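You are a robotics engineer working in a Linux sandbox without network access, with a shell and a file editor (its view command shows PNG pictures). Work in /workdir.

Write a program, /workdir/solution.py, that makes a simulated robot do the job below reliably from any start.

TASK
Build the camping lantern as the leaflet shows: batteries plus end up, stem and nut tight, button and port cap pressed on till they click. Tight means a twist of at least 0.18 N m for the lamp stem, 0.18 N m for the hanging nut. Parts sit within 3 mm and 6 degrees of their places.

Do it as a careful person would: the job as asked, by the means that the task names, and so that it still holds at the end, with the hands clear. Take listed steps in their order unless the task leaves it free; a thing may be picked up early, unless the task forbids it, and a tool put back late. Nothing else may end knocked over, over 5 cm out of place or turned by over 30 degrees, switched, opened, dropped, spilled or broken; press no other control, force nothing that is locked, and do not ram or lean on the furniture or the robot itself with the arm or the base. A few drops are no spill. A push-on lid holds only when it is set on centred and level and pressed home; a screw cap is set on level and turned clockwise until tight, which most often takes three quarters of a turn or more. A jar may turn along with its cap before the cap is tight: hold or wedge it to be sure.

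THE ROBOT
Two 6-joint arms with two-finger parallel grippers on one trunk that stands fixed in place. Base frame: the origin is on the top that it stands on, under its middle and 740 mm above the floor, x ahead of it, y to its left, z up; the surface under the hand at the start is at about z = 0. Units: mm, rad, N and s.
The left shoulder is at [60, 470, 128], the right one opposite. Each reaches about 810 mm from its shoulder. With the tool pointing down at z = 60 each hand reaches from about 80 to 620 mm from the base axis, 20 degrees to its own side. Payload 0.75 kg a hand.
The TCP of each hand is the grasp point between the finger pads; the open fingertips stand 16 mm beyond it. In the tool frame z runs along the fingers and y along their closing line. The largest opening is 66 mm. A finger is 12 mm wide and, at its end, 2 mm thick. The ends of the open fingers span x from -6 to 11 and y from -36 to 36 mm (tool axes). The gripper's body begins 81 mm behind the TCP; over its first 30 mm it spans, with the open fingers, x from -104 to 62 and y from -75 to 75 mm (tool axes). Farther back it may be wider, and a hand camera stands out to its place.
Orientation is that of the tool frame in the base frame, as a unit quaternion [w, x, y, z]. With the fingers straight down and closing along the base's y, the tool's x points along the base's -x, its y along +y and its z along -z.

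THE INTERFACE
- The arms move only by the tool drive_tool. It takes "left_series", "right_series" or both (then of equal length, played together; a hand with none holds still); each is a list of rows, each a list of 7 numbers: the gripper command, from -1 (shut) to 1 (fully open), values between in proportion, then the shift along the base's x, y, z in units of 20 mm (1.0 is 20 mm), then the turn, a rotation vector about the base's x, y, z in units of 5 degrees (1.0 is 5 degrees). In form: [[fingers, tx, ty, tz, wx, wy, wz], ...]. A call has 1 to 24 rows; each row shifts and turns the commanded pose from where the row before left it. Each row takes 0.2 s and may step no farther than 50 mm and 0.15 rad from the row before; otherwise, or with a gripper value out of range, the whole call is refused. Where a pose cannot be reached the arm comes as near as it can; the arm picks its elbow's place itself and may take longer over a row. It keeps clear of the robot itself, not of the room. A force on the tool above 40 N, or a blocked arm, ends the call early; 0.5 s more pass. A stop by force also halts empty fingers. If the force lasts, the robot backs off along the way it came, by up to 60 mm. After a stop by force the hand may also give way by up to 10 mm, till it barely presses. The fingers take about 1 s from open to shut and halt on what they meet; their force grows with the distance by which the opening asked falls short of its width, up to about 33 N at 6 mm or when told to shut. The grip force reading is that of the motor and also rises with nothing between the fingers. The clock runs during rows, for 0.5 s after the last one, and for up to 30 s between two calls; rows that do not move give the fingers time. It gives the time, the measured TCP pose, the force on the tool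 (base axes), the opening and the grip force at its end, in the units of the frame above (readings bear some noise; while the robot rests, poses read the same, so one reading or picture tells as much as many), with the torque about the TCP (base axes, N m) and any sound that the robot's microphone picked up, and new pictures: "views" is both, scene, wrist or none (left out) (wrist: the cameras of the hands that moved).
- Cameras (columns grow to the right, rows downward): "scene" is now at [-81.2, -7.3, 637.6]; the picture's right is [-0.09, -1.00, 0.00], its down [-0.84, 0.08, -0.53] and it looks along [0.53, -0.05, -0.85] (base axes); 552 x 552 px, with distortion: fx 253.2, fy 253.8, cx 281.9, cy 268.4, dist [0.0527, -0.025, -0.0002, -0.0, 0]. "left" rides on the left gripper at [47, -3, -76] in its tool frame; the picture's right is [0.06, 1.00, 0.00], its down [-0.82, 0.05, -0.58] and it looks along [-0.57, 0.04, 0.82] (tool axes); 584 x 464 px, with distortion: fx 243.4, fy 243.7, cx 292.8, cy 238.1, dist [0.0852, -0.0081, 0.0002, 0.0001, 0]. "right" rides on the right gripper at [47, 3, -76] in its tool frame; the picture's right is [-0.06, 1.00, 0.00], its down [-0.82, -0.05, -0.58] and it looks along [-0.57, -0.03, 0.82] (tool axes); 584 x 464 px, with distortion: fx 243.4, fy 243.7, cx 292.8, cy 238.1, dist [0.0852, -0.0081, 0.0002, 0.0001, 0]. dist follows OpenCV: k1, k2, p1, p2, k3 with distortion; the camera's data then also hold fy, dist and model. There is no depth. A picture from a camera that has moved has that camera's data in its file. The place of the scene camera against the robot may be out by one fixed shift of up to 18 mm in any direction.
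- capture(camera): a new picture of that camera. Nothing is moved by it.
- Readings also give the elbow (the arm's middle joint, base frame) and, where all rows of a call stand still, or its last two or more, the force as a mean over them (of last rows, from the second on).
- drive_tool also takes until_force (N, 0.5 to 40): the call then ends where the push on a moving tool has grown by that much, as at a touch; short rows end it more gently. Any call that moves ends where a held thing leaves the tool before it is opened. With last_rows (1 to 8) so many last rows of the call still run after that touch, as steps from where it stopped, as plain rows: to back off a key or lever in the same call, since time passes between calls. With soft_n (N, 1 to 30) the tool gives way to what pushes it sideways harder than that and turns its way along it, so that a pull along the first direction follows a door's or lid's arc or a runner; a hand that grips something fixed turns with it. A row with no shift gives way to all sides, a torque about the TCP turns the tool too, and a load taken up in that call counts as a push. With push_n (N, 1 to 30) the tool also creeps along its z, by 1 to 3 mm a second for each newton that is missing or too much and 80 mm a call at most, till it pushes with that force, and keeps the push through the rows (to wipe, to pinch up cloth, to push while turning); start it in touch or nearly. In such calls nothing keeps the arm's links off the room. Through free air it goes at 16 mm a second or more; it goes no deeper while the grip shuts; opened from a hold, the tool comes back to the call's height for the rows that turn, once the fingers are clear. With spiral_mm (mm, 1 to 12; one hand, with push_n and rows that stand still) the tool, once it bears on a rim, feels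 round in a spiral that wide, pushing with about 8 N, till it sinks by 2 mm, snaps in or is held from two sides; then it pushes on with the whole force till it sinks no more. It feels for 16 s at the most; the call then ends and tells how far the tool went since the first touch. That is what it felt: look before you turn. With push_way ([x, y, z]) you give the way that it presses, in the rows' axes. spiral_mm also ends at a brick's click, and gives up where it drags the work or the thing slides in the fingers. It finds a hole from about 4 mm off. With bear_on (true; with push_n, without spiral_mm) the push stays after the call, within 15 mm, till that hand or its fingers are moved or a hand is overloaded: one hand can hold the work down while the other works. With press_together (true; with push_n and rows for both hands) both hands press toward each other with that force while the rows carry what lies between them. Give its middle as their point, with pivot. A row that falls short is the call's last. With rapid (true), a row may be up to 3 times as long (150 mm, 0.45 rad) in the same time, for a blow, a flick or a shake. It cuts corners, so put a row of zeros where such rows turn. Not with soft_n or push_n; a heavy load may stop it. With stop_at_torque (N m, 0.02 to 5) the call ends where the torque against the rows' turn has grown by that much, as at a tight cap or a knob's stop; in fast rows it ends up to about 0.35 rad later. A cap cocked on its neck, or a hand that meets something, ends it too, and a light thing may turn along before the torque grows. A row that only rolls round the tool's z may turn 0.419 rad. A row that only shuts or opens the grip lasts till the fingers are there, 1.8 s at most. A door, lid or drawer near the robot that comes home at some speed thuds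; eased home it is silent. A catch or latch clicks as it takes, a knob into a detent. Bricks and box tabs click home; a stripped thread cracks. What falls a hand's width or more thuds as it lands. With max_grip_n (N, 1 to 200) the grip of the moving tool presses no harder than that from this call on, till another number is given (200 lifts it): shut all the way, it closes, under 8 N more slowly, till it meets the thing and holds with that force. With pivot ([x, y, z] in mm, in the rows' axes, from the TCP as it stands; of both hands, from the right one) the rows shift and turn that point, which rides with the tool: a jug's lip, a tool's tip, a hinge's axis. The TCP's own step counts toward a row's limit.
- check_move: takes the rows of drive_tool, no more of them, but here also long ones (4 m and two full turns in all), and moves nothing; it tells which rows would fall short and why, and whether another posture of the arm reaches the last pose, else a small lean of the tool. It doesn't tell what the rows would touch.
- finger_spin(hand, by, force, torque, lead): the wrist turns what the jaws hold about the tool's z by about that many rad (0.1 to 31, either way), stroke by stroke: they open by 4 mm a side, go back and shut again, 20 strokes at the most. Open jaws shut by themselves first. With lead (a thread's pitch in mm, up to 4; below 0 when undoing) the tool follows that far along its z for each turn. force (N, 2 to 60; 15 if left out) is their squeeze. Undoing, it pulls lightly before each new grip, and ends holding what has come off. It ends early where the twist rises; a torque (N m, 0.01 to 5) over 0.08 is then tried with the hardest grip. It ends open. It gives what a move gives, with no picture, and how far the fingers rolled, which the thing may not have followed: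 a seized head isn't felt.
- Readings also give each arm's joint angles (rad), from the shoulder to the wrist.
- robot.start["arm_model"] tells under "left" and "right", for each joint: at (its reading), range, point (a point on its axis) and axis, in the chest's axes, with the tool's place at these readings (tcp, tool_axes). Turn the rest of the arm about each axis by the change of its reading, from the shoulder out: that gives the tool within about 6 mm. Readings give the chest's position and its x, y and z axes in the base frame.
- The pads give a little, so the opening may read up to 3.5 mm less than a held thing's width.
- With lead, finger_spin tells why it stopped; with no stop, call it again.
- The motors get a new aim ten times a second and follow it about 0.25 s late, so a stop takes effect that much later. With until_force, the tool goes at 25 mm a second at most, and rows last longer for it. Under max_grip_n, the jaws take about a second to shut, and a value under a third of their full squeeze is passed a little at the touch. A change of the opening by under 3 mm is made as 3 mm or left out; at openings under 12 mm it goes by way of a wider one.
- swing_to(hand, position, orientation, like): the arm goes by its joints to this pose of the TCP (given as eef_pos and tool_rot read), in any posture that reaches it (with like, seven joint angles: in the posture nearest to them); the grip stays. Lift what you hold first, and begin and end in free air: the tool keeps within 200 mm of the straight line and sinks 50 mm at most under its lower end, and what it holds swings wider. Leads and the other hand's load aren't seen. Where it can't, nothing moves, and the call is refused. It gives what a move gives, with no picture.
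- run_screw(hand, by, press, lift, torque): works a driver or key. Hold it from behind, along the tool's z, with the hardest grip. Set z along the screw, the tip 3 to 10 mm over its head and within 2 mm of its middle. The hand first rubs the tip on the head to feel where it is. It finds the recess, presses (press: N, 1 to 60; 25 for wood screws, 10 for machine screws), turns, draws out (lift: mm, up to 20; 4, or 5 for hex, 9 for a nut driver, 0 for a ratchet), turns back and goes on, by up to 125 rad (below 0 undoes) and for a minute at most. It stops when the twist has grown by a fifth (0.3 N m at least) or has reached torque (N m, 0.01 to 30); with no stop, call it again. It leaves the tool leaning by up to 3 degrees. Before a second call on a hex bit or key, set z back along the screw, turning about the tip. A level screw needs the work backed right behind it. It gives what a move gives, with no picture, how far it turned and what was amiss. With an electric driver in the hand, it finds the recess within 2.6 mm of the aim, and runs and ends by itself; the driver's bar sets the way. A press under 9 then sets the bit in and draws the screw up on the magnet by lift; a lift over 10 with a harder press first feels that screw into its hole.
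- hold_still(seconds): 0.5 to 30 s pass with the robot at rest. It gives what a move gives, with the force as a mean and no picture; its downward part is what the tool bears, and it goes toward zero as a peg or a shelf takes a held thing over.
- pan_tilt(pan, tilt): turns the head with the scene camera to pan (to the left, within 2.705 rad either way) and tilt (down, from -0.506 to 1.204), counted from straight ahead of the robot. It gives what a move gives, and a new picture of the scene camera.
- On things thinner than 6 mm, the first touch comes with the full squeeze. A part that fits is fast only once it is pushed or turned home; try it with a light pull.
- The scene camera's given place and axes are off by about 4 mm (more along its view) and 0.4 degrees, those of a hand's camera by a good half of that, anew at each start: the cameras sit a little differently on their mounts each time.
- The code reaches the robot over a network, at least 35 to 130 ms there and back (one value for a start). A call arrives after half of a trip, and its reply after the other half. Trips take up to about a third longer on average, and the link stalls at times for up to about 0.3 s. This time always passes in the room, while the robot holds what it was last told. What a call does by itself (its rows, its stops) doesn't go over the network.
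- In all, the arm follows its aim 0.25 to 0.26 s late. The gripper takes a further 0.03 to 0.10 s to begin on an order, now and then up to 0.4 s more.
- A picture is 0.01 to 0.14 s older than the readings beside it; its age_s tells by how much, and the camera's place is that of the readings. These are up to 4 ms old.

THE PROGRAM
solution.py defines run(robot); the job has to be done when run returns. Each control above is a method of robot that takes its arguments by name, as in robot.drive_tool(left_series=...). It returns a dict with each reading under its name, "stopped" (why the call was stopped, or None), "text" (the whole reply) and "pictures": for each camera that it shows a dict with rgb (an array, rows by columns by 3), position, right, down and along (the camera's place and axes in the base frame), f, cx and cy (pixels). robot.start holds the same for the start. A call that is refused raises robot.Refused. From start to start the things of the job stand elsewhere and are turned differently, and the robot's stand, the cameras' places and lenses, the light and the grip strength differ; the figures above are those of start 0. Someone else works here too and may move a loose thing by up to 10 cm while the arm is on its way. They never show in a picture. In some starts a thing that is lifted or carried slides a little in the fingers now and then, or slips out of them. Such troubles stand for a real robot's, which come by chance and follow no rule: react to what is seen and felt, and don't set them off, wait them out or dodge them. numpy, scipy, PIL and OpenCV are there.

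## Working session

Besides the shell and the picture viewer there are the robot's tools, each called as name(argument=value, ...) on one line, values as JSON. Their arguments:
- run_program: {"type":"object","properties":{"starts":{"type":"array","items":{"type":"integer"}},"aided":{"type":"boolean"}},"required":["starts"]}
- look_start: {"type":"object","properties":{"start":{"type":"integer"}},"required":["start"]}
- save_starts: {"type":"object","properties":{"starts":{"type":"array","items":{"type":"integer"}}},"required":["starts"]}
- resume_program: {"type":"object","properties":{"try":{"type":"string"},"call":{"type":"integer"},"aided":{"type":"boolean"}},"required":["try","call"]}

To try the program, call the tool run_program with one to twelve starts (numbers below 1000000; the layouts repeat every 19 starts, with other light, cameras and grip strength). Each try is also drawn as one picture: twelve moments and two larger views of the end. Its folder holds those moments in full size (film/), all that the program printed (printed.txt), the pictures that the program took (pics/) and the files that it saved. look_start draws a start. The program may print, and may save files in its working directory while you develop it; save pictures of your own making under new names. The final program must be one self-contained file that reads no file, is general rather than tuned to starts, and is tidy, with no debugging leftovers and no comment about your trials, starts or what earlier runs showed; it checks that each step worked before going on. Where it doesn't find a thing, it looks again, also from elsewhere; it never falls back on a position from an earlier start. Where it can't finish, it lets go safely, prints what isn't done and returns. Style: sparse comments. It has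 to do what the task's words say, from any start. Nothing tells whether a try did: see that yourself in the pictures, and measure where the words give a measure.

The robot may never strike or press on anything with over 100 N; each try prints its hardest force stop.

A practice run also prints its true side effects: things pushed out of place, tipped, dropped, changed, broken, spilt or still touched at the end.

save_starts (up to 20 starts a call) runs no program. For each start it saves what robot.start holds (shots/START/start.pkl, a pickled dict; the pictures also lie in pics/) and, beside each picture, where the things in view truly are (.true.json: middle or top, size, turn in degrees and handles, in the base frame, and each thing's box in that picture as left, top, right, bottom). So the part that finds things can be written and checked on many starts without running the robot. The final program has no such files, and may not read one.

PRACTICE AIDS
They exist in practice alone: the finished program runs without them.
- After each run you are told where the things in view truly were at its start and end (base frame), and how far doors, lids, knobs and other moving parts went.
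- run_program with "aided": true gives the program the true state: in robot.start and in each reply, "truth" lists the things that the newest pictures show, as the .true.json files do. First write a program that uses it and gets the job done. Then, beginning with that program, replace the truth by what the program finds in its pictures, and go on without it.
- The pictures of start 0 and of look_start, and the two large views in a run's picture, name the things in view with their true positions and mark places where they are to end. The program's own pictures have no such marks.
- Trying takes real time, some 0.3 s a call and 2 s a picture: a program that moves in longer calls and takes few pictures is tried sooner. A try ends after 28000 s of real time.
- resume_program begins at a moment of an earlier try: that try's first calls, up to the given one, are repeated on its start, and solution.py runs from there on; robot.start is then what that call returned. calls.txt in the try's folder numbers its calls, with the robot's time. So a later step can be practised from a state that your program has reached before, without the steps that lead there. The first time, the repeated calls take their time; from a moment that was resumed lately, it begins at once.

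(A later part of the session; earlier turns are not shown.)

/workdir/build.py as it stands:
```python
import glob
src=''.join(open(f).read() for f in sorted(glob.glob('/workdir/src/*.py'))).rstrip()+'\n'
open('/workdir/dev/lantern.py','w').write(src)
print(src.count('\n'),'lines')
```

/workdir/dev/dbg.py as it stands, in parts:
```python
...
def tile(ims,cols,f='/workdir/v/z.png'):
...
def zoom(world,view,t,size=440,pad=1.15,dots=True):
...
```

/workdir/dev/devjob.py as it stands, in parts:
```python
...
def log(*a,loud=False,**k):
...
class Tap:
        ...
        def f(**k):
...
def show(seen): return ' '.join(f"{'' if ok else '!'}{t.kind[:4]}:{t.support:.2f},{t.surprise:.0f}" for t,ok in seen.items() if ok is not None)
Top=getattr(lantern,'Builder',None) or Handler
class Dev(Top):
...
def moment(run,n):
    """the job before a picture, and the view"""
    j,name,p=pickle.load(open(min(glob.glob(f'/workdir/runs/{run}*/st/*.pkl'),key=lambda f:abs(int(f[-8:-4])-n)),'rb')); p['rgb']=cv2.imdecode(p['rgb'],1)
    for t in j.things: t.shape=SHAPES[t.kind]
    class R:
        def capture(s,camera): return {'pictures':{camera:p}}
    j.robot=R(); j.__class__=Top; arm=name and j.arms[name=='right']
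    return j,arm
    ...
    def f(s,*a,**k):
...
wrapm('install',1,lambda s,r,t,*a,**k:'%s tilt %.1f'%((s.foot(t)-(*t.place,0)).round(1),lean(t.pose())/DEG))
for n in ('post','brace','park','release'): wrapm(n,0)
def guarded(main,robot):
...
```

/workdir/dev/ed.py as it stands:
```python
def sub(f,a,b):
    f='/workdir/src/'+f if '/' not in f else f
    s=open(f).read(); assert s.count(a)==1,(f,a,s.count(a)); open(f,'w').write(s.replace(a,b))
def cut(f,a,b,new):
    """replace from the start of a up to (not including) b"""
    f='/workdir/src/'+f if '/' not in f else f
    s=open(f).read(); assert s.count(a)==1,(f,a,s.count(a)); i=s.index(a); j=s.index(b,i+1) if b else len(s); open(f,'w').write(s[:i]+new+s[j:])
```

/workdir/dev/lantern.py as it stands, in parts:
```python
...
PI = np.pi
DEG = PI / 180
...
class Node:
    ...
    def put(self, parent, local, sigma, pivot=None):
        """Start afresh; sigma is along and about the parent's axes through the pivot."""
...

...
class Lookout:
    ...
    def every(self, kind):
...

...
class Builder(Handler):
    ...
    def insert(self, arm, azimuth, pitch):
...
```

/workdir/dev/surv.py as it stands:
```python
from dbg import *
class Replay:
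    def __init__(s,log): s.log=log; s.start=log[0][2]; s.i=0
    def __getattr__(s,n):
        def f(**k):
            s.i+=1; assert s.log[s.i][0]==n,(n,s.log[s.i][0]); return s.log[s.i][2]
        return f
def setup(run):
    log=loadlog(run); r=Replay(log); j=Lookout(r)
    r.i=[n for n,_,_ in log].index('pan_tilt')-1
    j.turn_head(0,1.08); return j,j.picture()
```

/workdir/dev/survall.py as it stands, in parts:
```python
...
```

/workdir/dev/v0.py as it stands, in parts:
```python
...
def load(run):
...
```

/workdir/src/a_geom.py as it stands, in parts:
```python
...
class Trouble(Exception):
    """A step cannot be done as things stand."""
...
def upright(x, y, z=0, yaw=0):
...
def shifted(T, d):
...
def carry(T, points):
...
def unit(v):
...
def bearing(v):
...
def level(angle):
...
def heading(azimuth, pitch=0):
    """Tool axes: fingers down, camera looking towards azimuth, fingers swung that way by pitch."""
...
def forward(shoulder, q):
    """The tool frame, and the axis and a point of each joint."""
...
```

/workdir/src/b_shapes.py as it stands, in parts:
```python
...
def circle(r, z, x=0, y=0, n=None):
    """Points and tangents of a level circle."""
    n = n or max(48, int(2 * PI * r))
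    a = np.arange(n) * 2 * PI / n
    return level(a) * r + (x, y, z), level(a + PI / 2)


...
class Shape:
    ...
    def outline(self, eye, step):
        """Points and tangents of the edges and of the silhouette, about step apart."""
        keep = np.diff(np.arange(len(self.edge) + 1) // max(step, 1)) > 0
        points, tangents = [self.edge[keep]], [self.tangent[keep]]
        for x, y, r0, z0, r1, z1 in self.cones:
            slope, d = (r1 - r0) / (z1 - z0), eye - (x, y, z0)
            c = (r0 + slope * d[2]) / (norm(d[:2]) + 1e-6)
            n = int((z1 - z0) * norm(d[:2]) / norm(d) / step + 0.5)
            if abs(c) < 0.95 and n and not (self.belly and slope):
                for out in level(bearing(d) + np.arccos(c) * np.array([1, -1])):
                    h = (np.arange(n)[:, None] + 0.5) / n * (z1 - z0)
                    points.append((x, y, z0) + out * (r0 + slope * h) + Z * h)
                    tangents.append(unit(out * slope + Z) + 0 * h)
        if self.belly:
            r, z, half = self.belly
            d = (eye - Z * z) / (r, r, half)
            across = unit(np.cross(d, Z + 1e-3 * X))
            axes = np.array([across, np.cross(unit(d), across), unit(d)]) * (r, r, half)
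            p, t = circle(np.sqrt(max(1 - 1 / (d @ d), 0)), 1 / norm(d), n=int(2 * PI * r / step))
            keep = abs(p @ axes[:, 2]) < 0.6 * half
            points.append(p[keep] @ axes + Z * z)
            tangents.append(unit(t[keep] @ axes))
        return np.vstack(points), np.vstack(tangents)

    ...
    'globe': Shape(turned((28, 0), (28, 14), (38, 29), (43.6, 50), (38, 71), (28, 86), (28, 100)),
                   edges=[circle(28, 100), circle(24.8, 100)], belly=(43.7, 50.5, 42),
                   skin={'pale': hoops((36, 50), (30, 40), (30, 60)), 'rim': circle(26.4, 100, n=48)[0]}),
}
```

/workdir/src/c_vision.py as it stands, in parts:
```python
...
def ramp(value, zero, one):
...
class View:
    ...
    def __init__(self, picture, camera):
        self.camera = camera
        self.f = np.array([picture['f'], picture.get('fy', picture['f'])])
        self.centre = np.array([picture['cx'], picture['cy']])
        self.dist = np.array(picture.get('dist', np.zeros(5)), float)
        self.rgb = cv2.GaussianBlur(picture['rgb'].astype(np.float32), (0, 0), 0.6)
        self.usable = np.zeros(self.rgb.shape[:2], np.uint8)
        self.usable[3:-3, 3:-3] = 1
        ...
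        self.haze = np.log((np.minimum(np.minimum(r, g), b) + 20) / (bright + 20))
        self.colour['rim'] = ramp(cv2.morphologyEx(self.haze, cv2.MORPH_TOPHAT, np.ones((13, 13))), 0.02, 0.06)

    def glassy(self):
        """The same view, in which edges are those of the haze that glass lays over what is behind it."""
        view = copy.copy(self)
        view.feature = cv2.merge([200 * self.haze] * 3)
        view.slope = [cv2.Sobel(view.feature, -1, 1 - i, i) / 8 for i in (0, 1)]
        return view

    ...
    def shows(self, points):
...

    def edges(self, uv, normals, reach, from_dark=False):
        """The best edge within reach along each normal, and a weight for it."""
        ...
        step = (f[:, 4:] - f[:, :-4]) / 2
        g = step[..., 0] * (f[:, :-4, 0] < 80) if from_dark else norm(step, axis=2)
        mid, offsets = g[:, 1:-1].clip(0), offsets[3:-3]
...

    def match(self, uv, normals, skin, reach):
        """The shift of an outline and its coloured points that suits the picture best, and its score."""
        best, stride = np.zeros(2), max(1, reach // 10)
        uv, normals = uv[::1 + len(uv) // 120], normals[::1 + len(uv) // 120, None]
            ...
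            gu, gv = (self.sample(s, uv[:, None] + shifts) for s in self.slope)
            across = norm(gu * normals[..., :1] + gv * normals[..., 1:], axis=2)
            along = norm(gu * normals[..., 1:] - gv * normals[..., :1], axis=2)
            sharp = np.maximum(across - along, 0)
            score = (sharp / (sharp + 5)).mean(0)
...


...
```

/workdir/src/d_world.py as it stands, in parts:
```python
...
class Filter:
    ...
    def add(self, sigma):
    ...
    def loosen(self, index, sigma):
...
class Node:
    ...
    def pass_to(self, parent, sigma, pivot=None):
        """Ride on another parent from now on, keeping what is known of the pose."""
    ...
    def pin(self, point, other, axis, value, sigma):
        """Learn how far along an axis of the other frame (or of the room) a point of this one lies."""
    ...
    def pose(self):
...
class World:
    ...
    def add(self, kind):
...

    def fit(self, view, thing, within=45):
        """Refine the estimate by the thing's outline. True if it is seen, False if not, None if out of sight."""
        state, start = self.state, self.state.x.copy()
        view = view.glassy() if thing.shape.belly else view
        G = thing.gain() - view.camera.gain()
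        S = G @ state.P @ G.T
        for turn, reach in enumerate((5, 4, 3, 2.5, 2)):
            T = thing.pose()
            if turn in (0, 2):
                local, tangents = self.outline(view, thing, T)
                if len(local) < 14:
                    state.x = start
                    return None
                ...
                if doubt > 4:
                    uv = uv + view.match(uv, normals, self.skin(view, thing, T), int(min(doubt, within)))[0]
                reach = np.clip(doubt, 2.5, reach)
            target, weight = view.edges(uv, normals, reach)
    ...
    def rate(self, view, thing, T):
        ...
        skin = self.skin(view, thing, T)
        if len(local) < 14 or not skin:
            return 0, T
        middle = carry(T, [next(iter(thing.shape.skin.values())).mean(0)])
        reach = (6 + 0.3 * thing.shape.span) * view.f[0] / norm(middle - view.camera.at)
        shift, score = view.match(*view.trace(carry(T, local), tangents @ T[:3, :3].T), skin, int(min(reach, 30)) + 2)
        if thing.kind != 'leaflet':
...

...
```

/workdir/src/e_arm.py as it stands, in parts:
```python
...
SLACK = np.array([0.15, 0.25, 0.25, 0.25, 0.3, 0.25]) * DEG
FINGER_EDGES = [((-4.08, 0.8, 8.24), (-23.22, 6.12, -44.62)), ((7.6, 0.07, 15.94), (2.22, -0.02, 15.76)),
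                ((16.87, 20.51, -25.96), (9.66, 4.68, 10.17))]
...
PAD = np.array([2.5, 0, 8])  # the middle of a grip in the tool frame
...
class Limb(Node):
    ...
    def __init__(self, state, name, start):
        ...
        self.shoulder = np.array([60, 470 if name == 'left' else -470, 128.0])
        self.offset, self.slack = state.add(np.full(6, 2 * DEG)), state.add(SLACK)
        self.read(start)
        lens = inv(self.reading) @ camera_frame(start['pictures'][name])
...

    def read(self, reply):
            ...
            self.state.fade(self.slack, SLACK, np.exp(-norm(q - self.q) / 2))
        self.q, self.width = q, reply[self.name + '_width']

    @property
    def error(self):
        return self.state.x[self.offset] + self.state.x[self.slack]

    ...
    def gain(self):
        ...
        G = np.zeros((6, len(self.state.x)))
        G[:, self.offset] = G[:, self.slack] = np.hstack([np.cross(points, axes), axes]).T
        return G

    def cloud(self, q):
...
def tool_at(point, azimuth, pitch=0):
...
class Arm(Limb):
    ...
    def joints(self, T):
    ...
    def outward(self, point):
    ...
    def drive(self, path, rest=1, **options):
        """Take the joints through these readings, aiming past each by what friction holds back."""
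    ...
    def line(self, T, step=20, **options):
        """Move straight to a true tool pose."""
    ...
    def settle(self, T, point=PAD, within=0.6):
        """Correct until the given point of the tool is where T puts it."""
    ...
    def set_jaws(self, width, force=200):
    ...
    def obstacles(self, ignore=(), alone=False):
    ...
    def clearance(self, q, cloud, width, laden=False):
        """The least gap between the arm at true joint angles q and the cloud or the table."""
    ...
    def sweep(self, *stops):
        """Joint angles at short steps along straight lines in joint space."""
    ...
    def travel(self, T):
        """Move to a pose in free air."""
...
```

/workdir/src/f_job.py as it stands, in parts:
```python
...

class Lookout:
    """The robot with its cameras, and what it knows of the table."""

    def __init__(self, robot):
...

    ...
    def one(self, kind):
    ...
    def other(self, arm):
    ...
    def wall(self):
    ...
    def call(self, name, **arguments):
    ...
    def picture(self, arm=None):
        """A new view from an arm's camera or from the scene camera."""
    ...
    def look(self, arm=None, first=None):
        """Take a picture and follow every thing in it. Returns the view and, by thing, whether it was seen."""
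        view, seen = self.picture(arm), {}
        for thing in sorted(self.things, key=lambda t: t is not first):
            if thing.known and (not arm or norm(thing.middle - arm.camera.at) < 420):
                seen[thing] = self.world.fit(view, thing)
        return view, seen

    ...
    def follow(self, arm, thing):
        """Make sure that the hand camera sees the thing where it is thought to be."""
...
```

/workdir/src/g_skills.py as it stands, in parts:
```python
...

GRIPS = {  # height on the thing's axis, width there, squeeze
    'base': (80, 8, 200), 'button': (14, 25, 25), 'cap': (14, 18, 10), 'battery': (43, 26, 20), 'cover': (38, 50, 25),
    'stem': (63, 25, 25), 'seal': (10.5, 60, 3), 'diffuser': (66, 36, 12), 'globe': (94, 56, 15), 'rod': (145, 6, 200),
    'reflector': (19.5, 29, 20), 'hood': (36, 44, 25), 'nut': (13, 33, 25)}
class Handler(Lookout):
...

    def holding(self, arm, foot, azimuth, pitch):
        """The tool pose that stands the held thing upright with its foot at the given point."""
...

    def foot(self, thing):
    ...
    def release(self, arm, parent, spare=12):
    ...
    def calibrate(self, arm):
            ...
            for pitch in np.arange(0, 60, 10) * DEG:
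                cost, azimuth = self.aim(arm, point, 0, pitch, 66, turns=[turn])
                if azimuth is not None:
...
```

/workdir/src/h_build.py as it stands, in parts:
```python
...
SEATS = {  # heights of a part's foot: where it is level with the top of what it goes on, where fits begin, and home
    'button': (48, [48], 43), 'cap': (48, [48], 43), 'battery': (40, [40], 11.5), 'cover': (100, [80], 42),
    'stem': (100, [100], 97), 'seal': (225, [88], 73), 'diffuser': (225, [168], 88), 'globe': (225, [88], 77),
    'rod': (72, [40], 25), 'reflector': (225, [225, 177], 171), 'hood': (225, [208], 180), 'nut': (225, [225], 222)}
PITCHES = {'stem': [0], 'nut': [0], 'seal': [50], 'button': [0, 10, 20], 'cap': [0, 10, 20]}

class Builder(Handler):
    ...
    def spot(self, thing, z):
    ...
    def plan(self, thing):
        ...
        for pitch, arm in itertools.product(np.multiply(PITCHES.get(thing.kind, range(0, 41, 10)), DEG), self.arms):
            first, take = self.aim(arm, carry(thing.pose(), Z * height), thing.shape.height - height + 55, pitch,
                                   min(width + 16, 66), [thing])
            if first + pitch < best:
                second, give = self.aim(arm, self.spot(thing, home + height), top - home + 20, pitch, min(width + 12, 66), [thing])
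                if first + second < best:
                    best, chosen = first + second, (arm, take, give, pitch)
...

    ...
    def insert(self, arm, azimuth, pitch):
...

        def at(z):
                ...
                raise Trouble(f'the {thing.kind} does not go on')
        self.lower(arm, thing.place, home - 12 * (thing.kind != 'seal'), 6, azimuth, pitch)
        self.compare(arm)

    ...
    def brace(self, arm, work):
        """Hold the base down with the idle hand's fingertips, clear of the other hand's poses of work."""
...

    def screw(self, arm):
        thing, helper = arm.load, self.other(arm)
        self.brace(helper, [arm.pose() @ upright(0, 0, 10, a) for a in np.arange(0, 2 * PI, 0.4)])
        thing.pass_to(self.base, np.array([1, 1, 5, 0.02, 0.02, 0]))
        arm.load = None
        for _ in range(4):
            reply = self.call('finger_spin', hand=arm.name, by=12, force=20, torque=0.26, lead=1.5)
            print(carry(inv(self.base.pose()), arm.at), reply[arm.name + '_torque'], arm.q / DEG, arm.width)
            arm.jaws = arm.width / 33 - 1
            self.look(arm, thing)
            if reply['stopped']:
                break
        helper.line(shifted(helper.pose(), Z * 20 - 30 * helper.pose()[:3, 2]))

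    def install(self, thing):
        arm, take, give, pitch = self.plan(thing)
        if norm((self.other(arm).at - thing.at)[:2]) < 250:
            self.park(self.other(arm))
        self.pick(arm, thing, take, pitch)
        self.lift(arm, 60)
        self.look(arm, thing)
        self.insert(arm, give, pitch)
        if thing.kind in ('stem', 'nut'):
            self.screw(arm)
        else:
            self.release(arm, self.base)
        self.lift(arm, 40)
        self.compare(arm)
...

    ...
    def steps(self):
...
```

View /workdir/v/z.png

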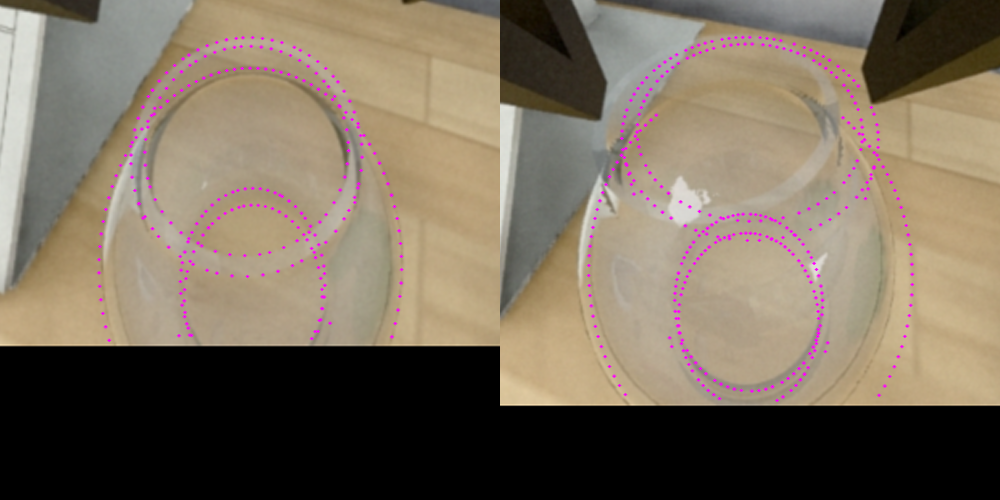

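```bash
cd /workdir && cat > /tmp/e.py <<'E'
import sys; sys.path.insert(0,'/workdir/dev')
from ed import *
sub('c_vision.py',"""        self.colour['rim'] = ramp(cv2.morphologyEx(self.haze, cv2.MORPH_TOPHAT, np.ones((13, 13))), 0.02, 0.06)
""","")
sub('c_vision.py',"        self.camera = camera\n","        self.camera, self.signed = camera, False\n")
sub('c_vision.py',"        view.feature = cv2.merge([200 * self.haze] * 3)\n","        view.feature, view.signed = cv2.merge([-300 * self.haze] * 3), True\n")
sub('c_vision.py',"g = step[..., 0] * (f[:, :-4, 0] < 80) if from_dark else norm(step, axis=2)","g = step[..., 0] * (f[:, :-4, 0] < 80) if from_dark else self.contrast(step)")
sub('c_vision.py',"""            across = norm(gu * normals[..., :1] + gv * normals[..., 1:], axis=2)
            along = norm(gu * normals[..., 1:] - gv * normals[..., :1], axis=2)
""","""            across = self.contrast(gu * normals[..., :1] + gv * normals[..., 1:])
            along = abs(self.contrast(gu * normals[..., 1:] - gv * normals[..., :1]))
""")
sub('c_vision.py',"    def edges(self, uv,","""    def contrast(self, step):
        return step[..., 0] if self.signed else norm(step, axis=2)

    def edges(self, uv,""")
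sub('b_shapes.py',", 'rim': circle(26.4, 100, n=48)[0]}","}")
sub('b_shapes.py',"edges=[circle(28, 100), circle(24.8, 100)], belly=(43.7, 50.5, 42)","edges=[circle(28.1, 100), circle(-25, 100)], belly=(41.3, 50, 40)")
sub('b_shapes.py',"n = n or max(48, int(2 * PI * r))","n = n or max(48, int(2 * PI * abs(r)))")
sub('b_shapes.py','"""Points and tangents of a level circle."""','"""Points and tangents of a level circle; with a negative radius it runs clockwise."""')
sub('b_shapes.py',"""                for out in level(bearing(d) + np.arccos(c) * np.array([1, -1])):
                    h = (np.arange(n)[:, None] + 0.5) / n * (z1 - z0)
""","""                for side in (1, -1):
                    out, h = level(bearing(d) + side * np.arccos(c)), (np.arange(n)[:, None] + 0.5) / n * (z1 - z0)
""")
sub('b_shapes.py',"tangents.append(unit(out * slope + Z) + 0 * h)","tangents.append(side * unit(out * slope + Z) + 0 * h)")
sub('d_world.py',"""        local, tangents = self.outline(view, thing, T)
        skin = self.skin(view, thing, T)
""","""        view = view.glassy() if thing.shape.belly else view
        local, tangents = self.outline(view, thing, T)
        skin = self.skin(view, thing, T)
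""")
sub('f_job.py',"key=lambda t: t is not first)","key=lambda t: (t.kind == 'globe', t is not first))")
E
python /tmp/e.py && python build.py && cd dev && cat > /tmp/g.py <<'E'
import sys; sys.path.insert(0,'/workdir/dev')
from devjob import *
ims=[]
j,arm=moment('022_start20',241); g=j.one('globe'); v,s=j.look(arm,g); print(show(s),g.at,g.colour); ims.append(zoom(j.world,v,g,size=450))
j,arm=moment('022_start20',241); g=j.one('globe'); v=j.picture(arm); print(j.world.fit(v,g),g.support,g.at,g.colour,arm.at-arm.reading[:3,3]); ims.append(zoom(j.world,v,g,size=450))
tile(ims,3)
E
python /tmp/g.py; cp ../v/z.png ../v/y.png; sed -i 's/if getattr(t,.score.,1)<.6\])/if getattr(t,"score",1)<.6 or t.kind=="globe"],[(t.at[:2]-x["centre"][:2]).round() for t in j.every("globe") for x in tr if x["name"].endswith("globe")][:1])/' survall.py; python survall.py 007 022
```

```text
1295 lines
leaf:0.73,12 hood:0.82,5 !glob:0.13,8 [ 578.99 -190.45    0.  ] 0.747917003409807
True 0.3177214 [ 577.39 -188.5     0.  ] 0.8131208863369254 [ 1.29 -6.    7.45]
0 BAD [] ['globe'] [('nut', 0.59), ('globe', 0.16)] [array([-455.,  290.])]
1 BAD [] ['globe'] [('rack', 0.54), ('globe', 0.23)] [array([-572.,  185.])]
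2 BAD [('stem', 22), ('rod', 22), ('rod', 23)] ['globe'] [('rack', 0.52), ('nut', 0.52), ('globe', 0.15)] [array([-380.,  292.])]
3 BAD [] ['globe'] [('diffuser', 0.58), ('globe', 0.24)] [array([-403.,  266.])]
4 BAD [] ['globe'] [('rack', 0.55), ('globe', 0.16)] [array([-461.,  298.])]
5 BAD [] ['globe'] [('globe', 0.18)] [array([-534.,  234.])]
6 BAD [] ['rack', 'stem', 'rod', 'rod', 'rod', 'rod', 'globe'] [('stem', 0.34), ('globe', 0.26)] [array([-503.,  266.])]
7 BAD [] ['globe'] [('globe', 0.24)] [array([-537.,  239.])]
8 BAD [] ['globe'] [('diffuser', 0.55), ('globe', 0.15)] [array([-538.,  253.])]
9 BAD [] ['globe'] [('globe', 0.16)] [array([-118.,  166.])]
20 BAD [] ['globe'] [('rack', 0.56), ('globe', 0.19)] [array([-572.,  185.])]
39 BAD [] ['globe'] [('rack', 0.53), ('globe', 0.28)] [array([-572.,  185.])]
```

```bash
cd /workdir && sed -i 's/-300 \* self.haze/300 * self.haze/' src/c_vision.py && python build.py && cd dev && python /tmp/g.py; cp ../v/z.png ../v/y.png; python survall.py 007 022
```

```text
1295 lines
leaf:0.73,12 hood:0.82,5 glob:0.57,19 [ 571.6  -191.97    0.  ] 0.8345090642571449
False 0.19813718 [ 578.64 -190.34    0.  ] 0.8976918905973434 [-1.15 -3.11 -1.22]
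0 BAD [] [] [('nut', 0.59), ('globe', 0.63)] [array([9., 5.])]
1 BAD [] [] [('rack', 0.54), ('globe', 0.56)] [array([  8., -12.])]
2 BAD [('stem', 22), ('rod', 22), ('rod', 23)] [] [('rack', 0.52), ('nut', 0.52), ('globe', 0.58)] [array([-10.,  -5.])]
3 BAD [] [] [('diffuser', 0.58), ('globe', 0.57)] [array([6., 8.])]
4 BAD [] [] [('rack', 0.55), ('globe', 0.57)] [array([9., 6.])]
5 BAD [] [] [('globe', 0.62)] [array([ -5., -12.])]
6 BAD [] ['rack', 'stem', 'rod', 'rod', 'rod', 'rod'] [('stem', 0.34), ('globe', 0.64)] [array([-4.,  1.])]
7 BAD [] [] [('globe', 0.56)] [array([ 2., -9.])]
8 BAD [] [] [('diffuser', 0.55), ('globe', 0.49)] [array([ 5., -1.])]
9 BAD [] [] [('globe', 0.56)] [array([-2., -1.])]
20 BAD [] [] [('rack', 0.56), ('globe', 0.57)] [array([  6., -12.])]
39 BAD [] [] [('rack', 0.53), ('globe', 0.55)] [array([ -2., -10.])]
```

```bash
cd /workdir && cat > /tmp/e.py <<'E'
import sys; sys.path.insert(0,'/workdir/dev')
from ed import *
sub('c_vision.py',"    def match(self, uv, normals, skin, reach):","    def match(self, uv, normals, skin, reach, stride):")
sub('c_vision.py',"best, stride = np.zeros(2), max(1, reach // 10)","best = np.zeros(2)")
sub('d_world.py',"""                    uv = uv + view.match(uv, normals, self.skin(view, thing, T), int(min(doubt, within)))[0]
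""","""                    uv = self.align(view, uv, normals, J @ S @ J.T, self.skin(view, thing, T), min(doubt, within))
""")
sub('d_world.py',"    def fit(self, view, thing, within=45):",'''    def align(self, view, uv, normals, covariance, skin, reach):
        """The outline, shifted and scaled within what is in doubt so that it suits the picture best."""
        centre = uv.mean(0)
        swell = ((uv - centre) * normals).sum(1)
        doubt = min(2 * np.sqrt(swell @ covariance @ swell) / (swell @ swell), 0.08)
        n = min(int(doubt * abs(swell).mean() / 1.2), 3)
        tries = [centre + (uv - centre) * (1 + doubt * i / max(n, 1)) for i in range(-n, n + 1)]
        found = [view.match(p, normals, skin, reach, 1 + (reach > 12)) for p in tries]
        best = np.argmax([score for _, score in found])
        return tries[best] + found[best][0]

    def fit(self, view, thing, within=45):''')
sub('d_world.py',"skin, int(min(reach, 30)) + 2)","skin, reach, max(1, reach // 10))")
sub('d_world.py',"reach = (6 + 0.3 * thing.shape.span) * view.f[0] / norm(middle - view.camera.at)","reach = 2 + min((6 + 0.3 * thing.shape.span) * view.f[0] / norm(middle - view.camera.at), 30)")
sub('d_world.py',"""        if len(local) < 14 or not skin:
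            return 0, T
""","""        if len(local) < 14 or not skin or view.shows(carry(T, thing.shape.cloud)).mean() < 0.4:
            return 0, T
""")
sub('e_arm.py',"""        self.offset, self.slack = state.add(np.full(6, 2 * DEG)), state.add(SLACK)
""","""        self.offset, self.sag, self.slack = state.add(np.full(6, 2 * DEG)), state.add(SAG), state.add(SLACK)
""")
sub('e_arm.py',"""        self.q, self.width = q, reply[self.name + '_width']
""","""        self.q, self.width = q, reply[self.name + '_width']
        tool, axes, points = forward(self.shoulder, q)
        self.lever = np.cross(carry(tool, -100 * Z) - points, axes)[:, 2] / 300
""")
sub('e_arm.py',"return self.state.x[self.offset] + self.state.x[self.slack]","return self.state.x[self.offset] + self.state.x[self.sag] * self.lever + self.state.x[self.slack]")
sub('e_arm.py',"axes]).T\n        return G","axes]).T\n        G[:, self.sag] = G[:, self.offset] * self.lever\n        return G")
sub('e_arm.py',"FINGER_EDGES = [","SAG = np.array([0, 0.8, 0.8, 1, 1, 0]) * DEG\nFINGER_EDGES = [")

cut('g_skills.py',"GRIPS = {","    def holding(",'''GRIPS = {  # height on the thing, width there, squeeze
    'base': (80, 8, 200), 'button': (14, 25, 25), 'cap': (14, 18, 10), 'battery': (43, 26, 20), 'cover': (38, 50, 200),
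    'stem': (60, 25, 200), 'seal': (12, 4.5, 200), 'diffuser': (62, 36, 15), 'globe': (94, 56, 20), 'rod': (145, 6, 200),
    'reflector': (19.5, 29, 25), 'hood': (36, 44, 200), 'nut': (13, 33, 200)}
ASIDE = {'stem': (PAD[0], 0, 0), 'nut': (PAD[0], 0, 0), 'seal': (3, 27.8, 0)}


def grip(kind, point, azimuth, pitch):
    """The tool pose that holds a thing with this point on its axis; the seal is held by its wall."""
    return tool_at(point + heading(azimuth) @ ASIDE.get(kind, (0, 0, 0)), azimuth, pitch)


class Handler(Lookout):
    """Taking things up and setting them down."""

    def aim(self, arm, kind, point, rise, pitch, width, ignore=(), turns=range(-135, 136, 15)):
        """The cost and azimuth of the best way to bring the grip down to the point from rise above it."""
        cloud, best = arm.obstacles(ignore, alone=True), (np.inf, None)
        for turn in sorted(turns, key=abs):
            azimuth = arm.outward(point) + turn * DEG
            path = [arm.joints(grip(kind, point + Z * h, azimuth, pitch)) for h in np.linspace(0, rise, int(rise / 25) + 2)]
            cost = abs(turn) / 150 + abs(pitch)
            if cost < best[0] and all(q is not None for q in path):
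                gap = min(arm.clearance(q, cloud, width) for q in path)
                if gap > 2:
                    cost += 20 / min(gap, 25) + 0.3 / min(path[0][4], 0.8)
                    best = min(best, (cost, azimuth), key=lambda b: b[0])
        return best

    def pick(self, arm, thing, azimuth, pitch):
        height, width, force = GRIPS[thing.kind]
        clear = thing.shape.height - height + 10

        def above(rise):
            return grip(thing.kind, carry(thing.pose(), Z * height) + Z * rise, azimuth, pitch)
        arm.jaws = 1.0
        arm.travel(above(clear + 50))
        self.follow(arm, thing)
        arm.line(above(clear + 14))
        self.follow(arm, thing)
        arm.jaws = min((width + 16) / 33 - 1, 1)
        arm.settle(above(clear + 3), within=2)
        arm.line(above(4), rest=3)
        self.look(arm, thing)
        arm.settle(above(0), within=0.7)
        arm.set_jaws(0, force)
        if not max(width - 6, 1) < arm.width < width + 3:
            raise Trouble(f'the {thing.kind} is not in the grip')
        thing.pass_to(arm, np.array([0.3, 2, 0.3, 0.01, 0.01, 0.01]), PAD)
        thing.pin(Z * height, arm, Y, -ASIDE.get(thing.kind, (0, 0))[1], 0.3)
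        arm.load, arm.held_width = thing, arm.width

''')
sub('g_skills.py',"self.aim(arm, point, 0,","self.aim(arm, 'base', point, 0,")
sub('h_build.py',"self.aim(arm, carry(","self.aim(arm, thing.kind, carry(")
sub('h_build.py',"self.aim(arm, self.spot(","self.aim(arm, thing.kind, self.spot(")
sub('h_build.py',"'stem': (100, [100], 97), 'seal': (225, [88], 73)","'stem': (100, [100], 95), 'seal': (225, [88], 85.5)")
sub('h_build.py',"home - 12 * (thing.kind != 'seal'), 6","home - 1, 8")
sub('f_job.py',"""        view, seen = self.picture(arm), {}
""","""        view, seen = self.picture(arm), {}
        if arm and arm.load:
            self.world.state.loosen(arm.load.index, SLIDE * (1 + 2 * (arm.load.kind == 'seal')))
""")
sub('f_job.py',"\n\nclass Lookout","SLIDE = np.array([0.5, 0.1, 1, 0.005, 0.02, 0.01])\n\n\nclass Lookout")
cut('h_build.py',"    def screw(self, arm):","    def install(",'''    def screw(self, arm):
        thing, helper = arm.load, self.other(arm)
        height, width, _ = GRIPS[thing.kind]
        self.brace(helper, [arm.pose() @ upright(0, 0, 10, a) for a in np.arange(0, 2 * PI, 0.4)])
        for stroke in range(6):
            while arm.q[5] < 2.2:
                turn = arm.reading[:3, 2] * 0.1 / (5 * DEG)
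                reply = self.call('drive_tool', **{arm.name + '_series': [[-1, 0, 0, 0, *turn.tolist()]] * 7}, stop_at_torque=0.25)
                print(self.foot(thing).round(1), reply[arm.name + '_torque'][2], reply[arm.name + '_ft_force'][2], round(arm.q[5] / DEG), end=';')
                if reply['stopped']:
                    break
            self.release(arm, self.base)
            if reply['stopped']:
                break
            arm.drive(arm.sweep(arm.q, np.r_[arm.q[:5], -2.8]))
            self.look(arm, self.base)
            arm.settle(grip(thing.kind, carry(thing.pose(), Z * height), bearing(-arm.pose()[:3, 0]), 0))
            arm.set_jaws(0)
            thing.pass_to(arm, np.zeros(6), PAD)
            arm.load = thing
        helper.line(shifted(helper.pose(), Z * 20 - 30 * helper.pose()[:3, 2]))

''')
E
python /tmp/e.py && python build.py && cd dev && sed -i 's/^    j.robot=R();/    for a in j.arms:\n        if not hasattr(a,"sag"): a.sag=j.world.state.add(np.zeros(6)); a.lever=np.zeros(6)\n    j.robot=R();/' devjob.py && python /tmp/g.py; python survall.py 007 | cut -c1-60
```

```text
1328 lines
leaf:0.72,12 hood:0.82,5 glob:0.57,19 [ 571.62 -192.14    0.  ] 0.8343671292066575
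True 0.36069745 [ 572.78 -189.62    0.  ] 0.8099047966846605 [ 1.42 -3.81 -2.57]
0 BAD [] [] [('nut', 0.59), ('globe', 0.63)] [array([9., 5.]
1 BAD [] [] [('rack', 0.54), ('globe', 0.56)] [array([  8., 
2 BAD [('stem', 22), ('rod', 22), ('rod', 23)] [] [('rack', 
3 BAD [] [] [('diffuser', 0.58), ('globe', 0.57)] [array([6.
4 BAD [] [] [('rack', 0.55), ('globe', 0.57)] [array([9., 6.
5 BAD [] [] [('globe', 0.62)] [array([ -5., -12.])]
6 BAD [] [] [('rack', 0.51), ('globe', 0.64)] [array([-4.,  
7 BAD [] [] [('globe', 0.56)] [array([ 2., -9.])]
8 BAD [] [] [('diffuser', 0.55), ('globe', 0.49)] [array([ 5
9 BAD [] [] [('globe', 0.56)] [array([-2., -1.])]
```

run_program(starts=[20])

```text
start 20: the program ran to its end; ended at 414 s after 224 calls; force stops 0; side effects: none; picture: runs/023_start20/film.png
truly, at the start (base frame, mm): lantern base middle [188.0, -11.0, 50.0], turned -43.0 degrees; large battery middle [328.0, -215.0, 25.0], turned -156.0 degrees; guard rod middle [320.0, 348.0, 88.0], turned -80.0 degrees; large battery middle [122.0, 197.0, 25.0], turned 13.0 degrees; guard rod middle [362.0, 356.0, 88.0], turned -80.0 degrees; large battery middle [290.0, 272.0, 25.0], turned -177.0 degrees; guard rod middle [405.0, 364.0, 88.0], turned -80.0 degrees; large battery middle [348.0, 287.0, 25.0], turned -30.0 degrees; guard rod middle [447.0, 372.0, 88.0], turned -80.0 degrees; battery cover middle [393.0, 185.0, 23.0], turned -19.0 degrees; diffuser tube middle [106.0, 257.0, 37.0], turned 58.0 degrees; globe seal middle [443.0, -160.0, 4.0], turned 2.0 degrees; lantern globe middle [572.0, -185.0, 50.0], turned -9.0 degrees; reflector disc middle [372.0, -8.0, 12.0], turned -151.0 degrees; lantern hood middle [597.0, -352.0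, 20.0], turned 158.0 degrees; lamp stem middle [502.0, 382.0, 76.0], turned -80.0 degrees
truly, at the end (base frame, mm): lantern base middle [187.0, -7.0, 50.0], turned -39.0 degrees; large battery middle [328.0, -215.0, 25.0], turned -156.0 degrees; guard rod middle [320.0, 348.0, 88.0], turned -80.0 degrees; large battery middle [122.0, 197.0, 25.0], turned 13.0 degrees; guard rod middle [362.0, 356.0, 88.0], turned -80.0 degrees; large battery middle [290.0, 272.0, 25.0], turned -177.0 degrees; guard rod middle [404.0, 364.0, 88.0], turned -80.0 degrees; large battery middle [348.0, 287.0, 25.0], turned -30.0 degrees; guard rod middle [447.0, 372.0, 88.0], turned -80.0 degrees; battery cover middle [200.0, 9.0, 65.0], turned -49.0 degrees; diffuser tube middle [106.0, 257.0, 37.0], turned 58.0 degrees; globe seal middle [443.0, -160.0, 4.0], turned 2.0 degrees; lantern globe middle [572.0, -185.0, 50.0], turned -9.0 degrees; reflector disc middle [372.0, -8.0, 12.0], turned -151.0 degrees; lantern hood middle [597.0, -352.0, 20.0], turned 158.0 degrees; lamp stem middle [200.0, 9.0, 156.0], turned 155.0 degrees
39 pick l cover -41 0 w48.7
71 install cover [ 0.2  0.2 42. ] tilt 0.2
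83 pick l stem 48 0 w24.6
[ 0.5  0.7 94.1] 0.05 9.3 41;[ 1.1  0.5 93.9] 0.03 3.3 81;[ 1.8 -0.1 93.6] 0.03 2.7 121;[ 1.9 -1.2 93.3] 0.05 2.8 161;[-3.9  0.4 93.1] 0.0 -10.8 -119;[-6.4  1.4 93.3] 0.08 -10.7 -79;[-7.   1.2 93.6] 0.08 -11.2 -39;[-7.8  0.5 94.2] 0.11 -10.0 2;[-8.3 -0.5 94.7] 0.03 -9.3 42;[-9.7 -2.2 95.1] 0.1 -13.0 83;[-11.7  -4.   96.3] 0.14 -17.0 123;[-14.   -4.4  98.6] 0.1 -10.9 163;[-17.8   3.3 100.6] 0.06 -5.2 -123;[-15.6  12.6 100.1] 0.05 -10.6 -83;[ -8.   16.5 100.1] 0.04 -5.5 -43;[ 0.5 13.  99.8] 0.06 -8.2 -2;[ 5.5  4.  99.6] 0.09 -8.9 38;[ 2.1 -6.8 99.9] 0.03 -4.6 79;[ -5.9 -14.6 102.2] 0.02 -4.3 119;[-17.2 -14.5 104.3] 0.05 -10.7 159;[-28.4  -4.4 108.1] 0.08 -12.9 -122;[-27.7  11.9 107.2] 0.06 -7.5 -82;[-16.8  22.8 106. ] 0.06 -8.6 -42;[ -1.6  23.6 104.8] 0.09 -10.9 -1;[ 10.3  12.9 103.6] 0.1 -11.1 40;[ 12.1  -3.9 103.5] 0.12 -11.4 79;[  2.5 -19.2 106. ] 0.1 -9.1 120;[-13.7 -25.2 110. ] 0.16 -14.0 160;[-31.7 -13.2 112.8] 0.04 -4.4 -123;[-35.4   8.1 112.2] 0.05 -0.6 -82;[-24.8  26.4 111.4] 0.05 -4.7 -42;[ -5.1  33.3 110.6] 0.06 -2.9 -2;[ 14.3  25.2 109.3] 0.11 -3.4 39;[ 23.3   6.7 108.1] 0.05 -4.5 79;[ 17.4 -14.5 107.9] 0.03 -4.9 119;[  0.2 -27.2 109.3] 0.06 -3.2 159;  219 drive_tool stopped: stopped in row 4 (left hand): the torque grew by the amount asked; the commanded pose is now the measured one
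[ -5.2 -26.4 108.5] -0.37 -2.4 -148;224 install stem [ -4.8 -26.2 108.2] tilt 26.7
224 install seal TROUBLE no way to grip the seal
224 install seal TROUBLE no way to grip the seal
224 install seal TROUBLE no way to grip the seal
224 install seal TROUBLE no way to grip the seal
224 install seal TROUBLE no way to grip the seal
FAILED 224 Trouble('no way to grip the seal') [('insist', 1316), ('install', 1297), ('plan', 1219)]
MARK 224
```

```bash
cd /workdir && cat > /tmp/e.py <<'E'
import sys; sys.path.insert(0,'/workdir/dev')
from ed import *
cut('h_build.py',"    def screw(self, arm):","    def install(",'''    def twist(self, arm, angle, rows, **options):
        """Roll the wrist clockwise by an angle a row. Returns the torque against it and whether it was stopped."""
        axis = arm.reading[:3, 2]
        series = [[arm.jaws, 0, 0, 0, *(axis * angle / (5 * DEG)).tolist()]] * rows + [[arm.jaws] + [0] * 6] * 3
        reply = self.call('drive_tool', **{arm.name + '_series': series}, **options)
        return -axis @ reply[arm.name + '_torque'], bool(reply['stopped'])

    def stroke(self, arm):
        """Turn as far as the wrist allows, and gently once it gets stiff. True when the thread is tight."""
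        while arm.q[5] < 2.6:
            torque, stopped = self.twist(arm, 0.1, min(int((2.7 - arm.q[5]) / 0.1), 20), stop_at_torque=0.1)
            for _ in range(20 * (stopped or torque > 0.15)):
                if arm.q[5] < 2.95 and self.twist(arm, 0.015, 1)[0] > TIGHT:
                    return True
        return False

    def screw(self, arm, thing):
        helper, height = self.other(arm), GRIPS[thing.kind][0]
        self.brace(helper, [arm.pose() @ upright(0, 0, 10, a) for a in np.arange(0, 2 * PI, 0.4)])
        for _ in range(10):
            thing.put(self.base, upright(0, 0, self.foot(thing)[2]), np.array([0.2, 0.2, 1, 0.003, 0.003, 0]))
            arm.drive(arm.sweep(arm.q, np.r_[arm.q[:5], -2.7]))
            self.look(arm, self.base)
            arm.settle(grip(thing.kind, carry(thing.pose(), Z * height), bearing(-arm.pose()[:3, 0]), 0))
            arm.set_jaws(0)
            tight = self.stroke(arm)
            arm.set_jaws(arm.width + 14)
            if tight:
                break
        helper.line(shifted(helper.pose(), Z * 20 - 30 * helper.pose()[:3, 2]))

''')
sub('h_build.py',"""        if thing.kind in ('stem', 'nut'):
            self.screw(arm)
        else:
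            self.release(arm, self.base)
""","""        self.release(arm, self.base)
        if thing.kind in ('stem', 'nut'):
            self.screw(arm, thing)
""")
sub('h_build.py',"PITCHES = {","TIGHT = 0.33\nPITCHES = {")
sub('h_build.py',"'seal': [50]","'seal': [45, 50]")
sub('/workdir/dev/devjob.py',"for n in ('post',","""def twist(s,arm,*a,**k):
    r=Top.twist(s,arm,*a,**k); log('[%.1f %.2f%s z%.1f]'%(arm.q[5]/DEG,r[0],'S'*r[1],arm.at[2]),end=''); return r
Dev.twist=twist
for n in ('post',""")
E
python /tmp/e.py && python build.py && cd dev && cat > /tmp/g.py <<'E'
import sys; sys.path.insert(0,'/workdir/dev')
from devjob import *
j,arm=moment('023_start20',224)
for t in j.steps():
    if t.kind not in('cover','stem','nut'):
        t0=time.time()
        try: a,*r=j.plan(t); print(t.kind,a.name,np.array(r)/DEG,round(time.time()-t0,1))
        except Trouble as e: print(e)
    t.put(j.base,upright(*t.place,SEATS[t.kind][2]),np.zeros(6))
E
python /tmp/g.py
```

```text
1337 lines
button left [-121.91 -112.64    0.  ] 0.3
cap right [ 63.95 106.59  10.  ] 0.4
no way to grip the battery
no way to grip the battery
no way to grip the battery
no way to grip the battery
no way to grip the seal
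diffuser left [-78.84 -73.63  20.  ] 0.4
globe right [28.7  73.65 20.  ] 0.3
rod left [-14.84  -7.66   0.  ] 0.5
rod left [ -3.11 -86.92   0.  ] 0.5
rod left [  -6.84 -169.93    0.  ] 0.5
rod left [-26.5  -75.02  10.  ] 0.4
reflector left [-57.29 -73.63   0.  ] 1.2
hood right [12.01 73.65 10.  ] 0.4
```

```bash
cd /workdir/dev && cat > /tmp/g.py <<'E'
import sys; sys.path.insert(0,'/workdir/dev')
from devjob import *
j,arm=moment('023_start20',224); list(j.steps())
t=j.one('stem'); t.put(j.base,upright(0,0,88),np.zeros(6)); t=j.one('seal'); arm=j.arms[1]; cloud=arm.obstacles([t],alone=True)
for pitch in (20,30,40,45,50,55):
  for p,w in ((t.at+Z*12,20),(j.spot(t,97.5),12),(j.spot(t,130),4)):
    print(pitch,[None if (q:=arm.joints(grip('seal',p,arm.outward(p)+a*DEG,pitch*DEG))) is None else round(arm.clearance(q,cloud,w)) for a in range(-90,91,30)],end=' ')
  print()
E
python /tmp/g.py
```

```text
20 [49, 43, 21, 22, 31, 39, 38] 20 [0, 0, 0, 0, 0, 0, 0] 20 [0, 0, 0, 0, 0, 0, 0] 
30 [41, 36, 19, 16, 32, 37, 24] 30 [0, 0, 0, 0, 0, 0, 0] 30 [0, 0, 0, 0, 0, 0, 0] 
40 [28, 26, 12, None, 20, 30, 13] 40 [0, 0, 0, 0, 0, 0, 0] 40 [0, 0, 0, 0, 0, 0, 0] 
45 [21, 20, 9, None, 14, 21, 8] 45 [0, 0, 0, None, 0, 0, 0] 45 [0, 0, 0, 0, 0, 0, 0] 
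50 [13, 13, 5, None, 8, 13, 5] 50 [0, 0, 0, None, 0, 0, 0] 50 [0, 0, 0, None, 0, 0, 0] 
55 [4, 4, 2, None, 3, 4, 2] 55 [0, 0, 0, None, 0, 0, 0] 55 [0, 0, 0, None, 0, 0, 0] 
```

```bash
cd /workdir && cat > /tmp/e.py <<'E'
import sys; sys.path.insert(0,'/workdir/dev')
from ed import *
sub('h_build.py',"min(width + 12, 66), [thing])","min(width + 12, 66),\n                                        [thing] + self.every('stem') * (thing.kind == 'seal'))")
sub('h_build.py',"'seal': [45, 50]","'seal': [50]")
sub('h_build.py',"self.release(arm, self.base)\n","self.release(arm, self.base, 7 if thing.kind == 'seal' else 12)\n")
E
python /tmp/e.py && python build.py
```

```text
1338 lines
```

run_program(starts=[20])

```text
start 20: the program ran to its end; ended at 499 s after 257 calls; force stops 0; side effects: none; picture: runs/024_start20/film.png
truly, at the start (base frame, mm): lantern base middle [188.0, -11.0, 50.0], turned -43.0 degrees; large battery middle [328.0, -215.0, 25.0], turned -156.0 degrees; guard rod middle [320.0, 348.0, 88.0], turned -80.0 degrees; large battery middle [122.0, 197.0, 25.0], turned 13.0 degrees; guard rod middle [362.0, 356.0, 88.0], turned -80.0 degrees; large battery middle [290.0, 272.0, 25.0], turned -177.0 degrees; guard rod middle [405.0, 364.0, 88.0], turned -80.0 degrees; large battery middle [348.0, 287.0, 25.0], turned -30.0 degrees; guard rod middle [447.0, 372.0, 88.0], turned -80.0 degrees; battery cover middle [393.0, 185.0, 23.0], turned -19.0 degrees; diffuser tube middle [106.0, 257.0, 37.0], turned 58.0 degrees; globe seal middle [443.0, -160.0, 4.0], turned 2.0 degrees; lantern globe middle [572.0, -185.0, 50.0], turned -9.0 degrees; reflector disc middle [372.0, -8.0, 12.0], turned -151.0 degrees; lantern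 hood middle [597.0, -352.0, 20.0], turned 158.0 degrees; lamp stem middle [502.0, 382.0, 76.0], turned -80.0 degrees
truly, at the end (base frame, mm): lantern base middle [189.0, -8.0, 50.0], turned -40.0 degrees; large battery middle [328.0, -215.0, 25.0], turned -156.0 degrees; guard rod middle [320.0, 348.0, 88.0], turned -80.0 degrees; large battery middle [122.0, 197.0, 25.0], turned 13.0 degrees; guard rod middle [362.0, 356.0, 88.0], turned -80.0 degrees; large battery middle [290.0, 272.0, 25.0], turned -177.0 degrees; guard rod middle [405.0, 364.0, 88.0], turned -80.0 degrees; large battery middle [348.0, 287.0, 25.0], turned -30.0 degrees; battery cover middle [202.0, 7.0, 65.0], turned -50.0 degrees; diffuser tube middle [106.0, 257.0, 37.0], turned 58.0 degrees; globe seal middle [203.0, 6.0, 90.0], turned -41.0 degrees; lantern globe middle [572.0, -185.0, 50.0], turned -9.0 degrees; reflector disc middle [372.0, -8.0, 12.0], turned -151.0 degrees; lantern hood middle [597.0, -352.0, 20.0], turned 158.0 degrees; lamp stem middle [202.0, 7.0, 156.0], turned 131.0 degrees; hanging nut middle [274.0, -286.0, 17.0], turned 120.0 degrees
42 pick l cover -41 0 w48.7
77 install cover [ 0.3  0.8 42. ] tilt 0.2
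92 pick l stem 48 0 w24.6
  192 drive_tool stopped: stopped in row 5 (left hand): the torque grew by the amount asked; the commanded pose is now the measured one
203 install stem [ 0.1  0.  90. ] tilt 0.2
218 pick l seal -74 50 w3.4
257 install seal [ 1.   0.8 85.6] tilt 3.9
257 pick l diffuser -79 10 TROUBLE no free way for the left arm
257 pick l diffuser -79 10 TROUBLE no free way for the left arm
257 pick l diffuser -79 10 TROUBLE no free way for the left arm
257 pick l diffuser -79 10 TROUBLE no free way for the left arm
257 pick l diffuser -79 10 TROUBLE no free way for the left arm
FAILED 257 Trouble('no free way for the left arm') [('insist', 1326), ('install', 1311), ('pick', 1117), ('travel', 955)]
MARK 257
```

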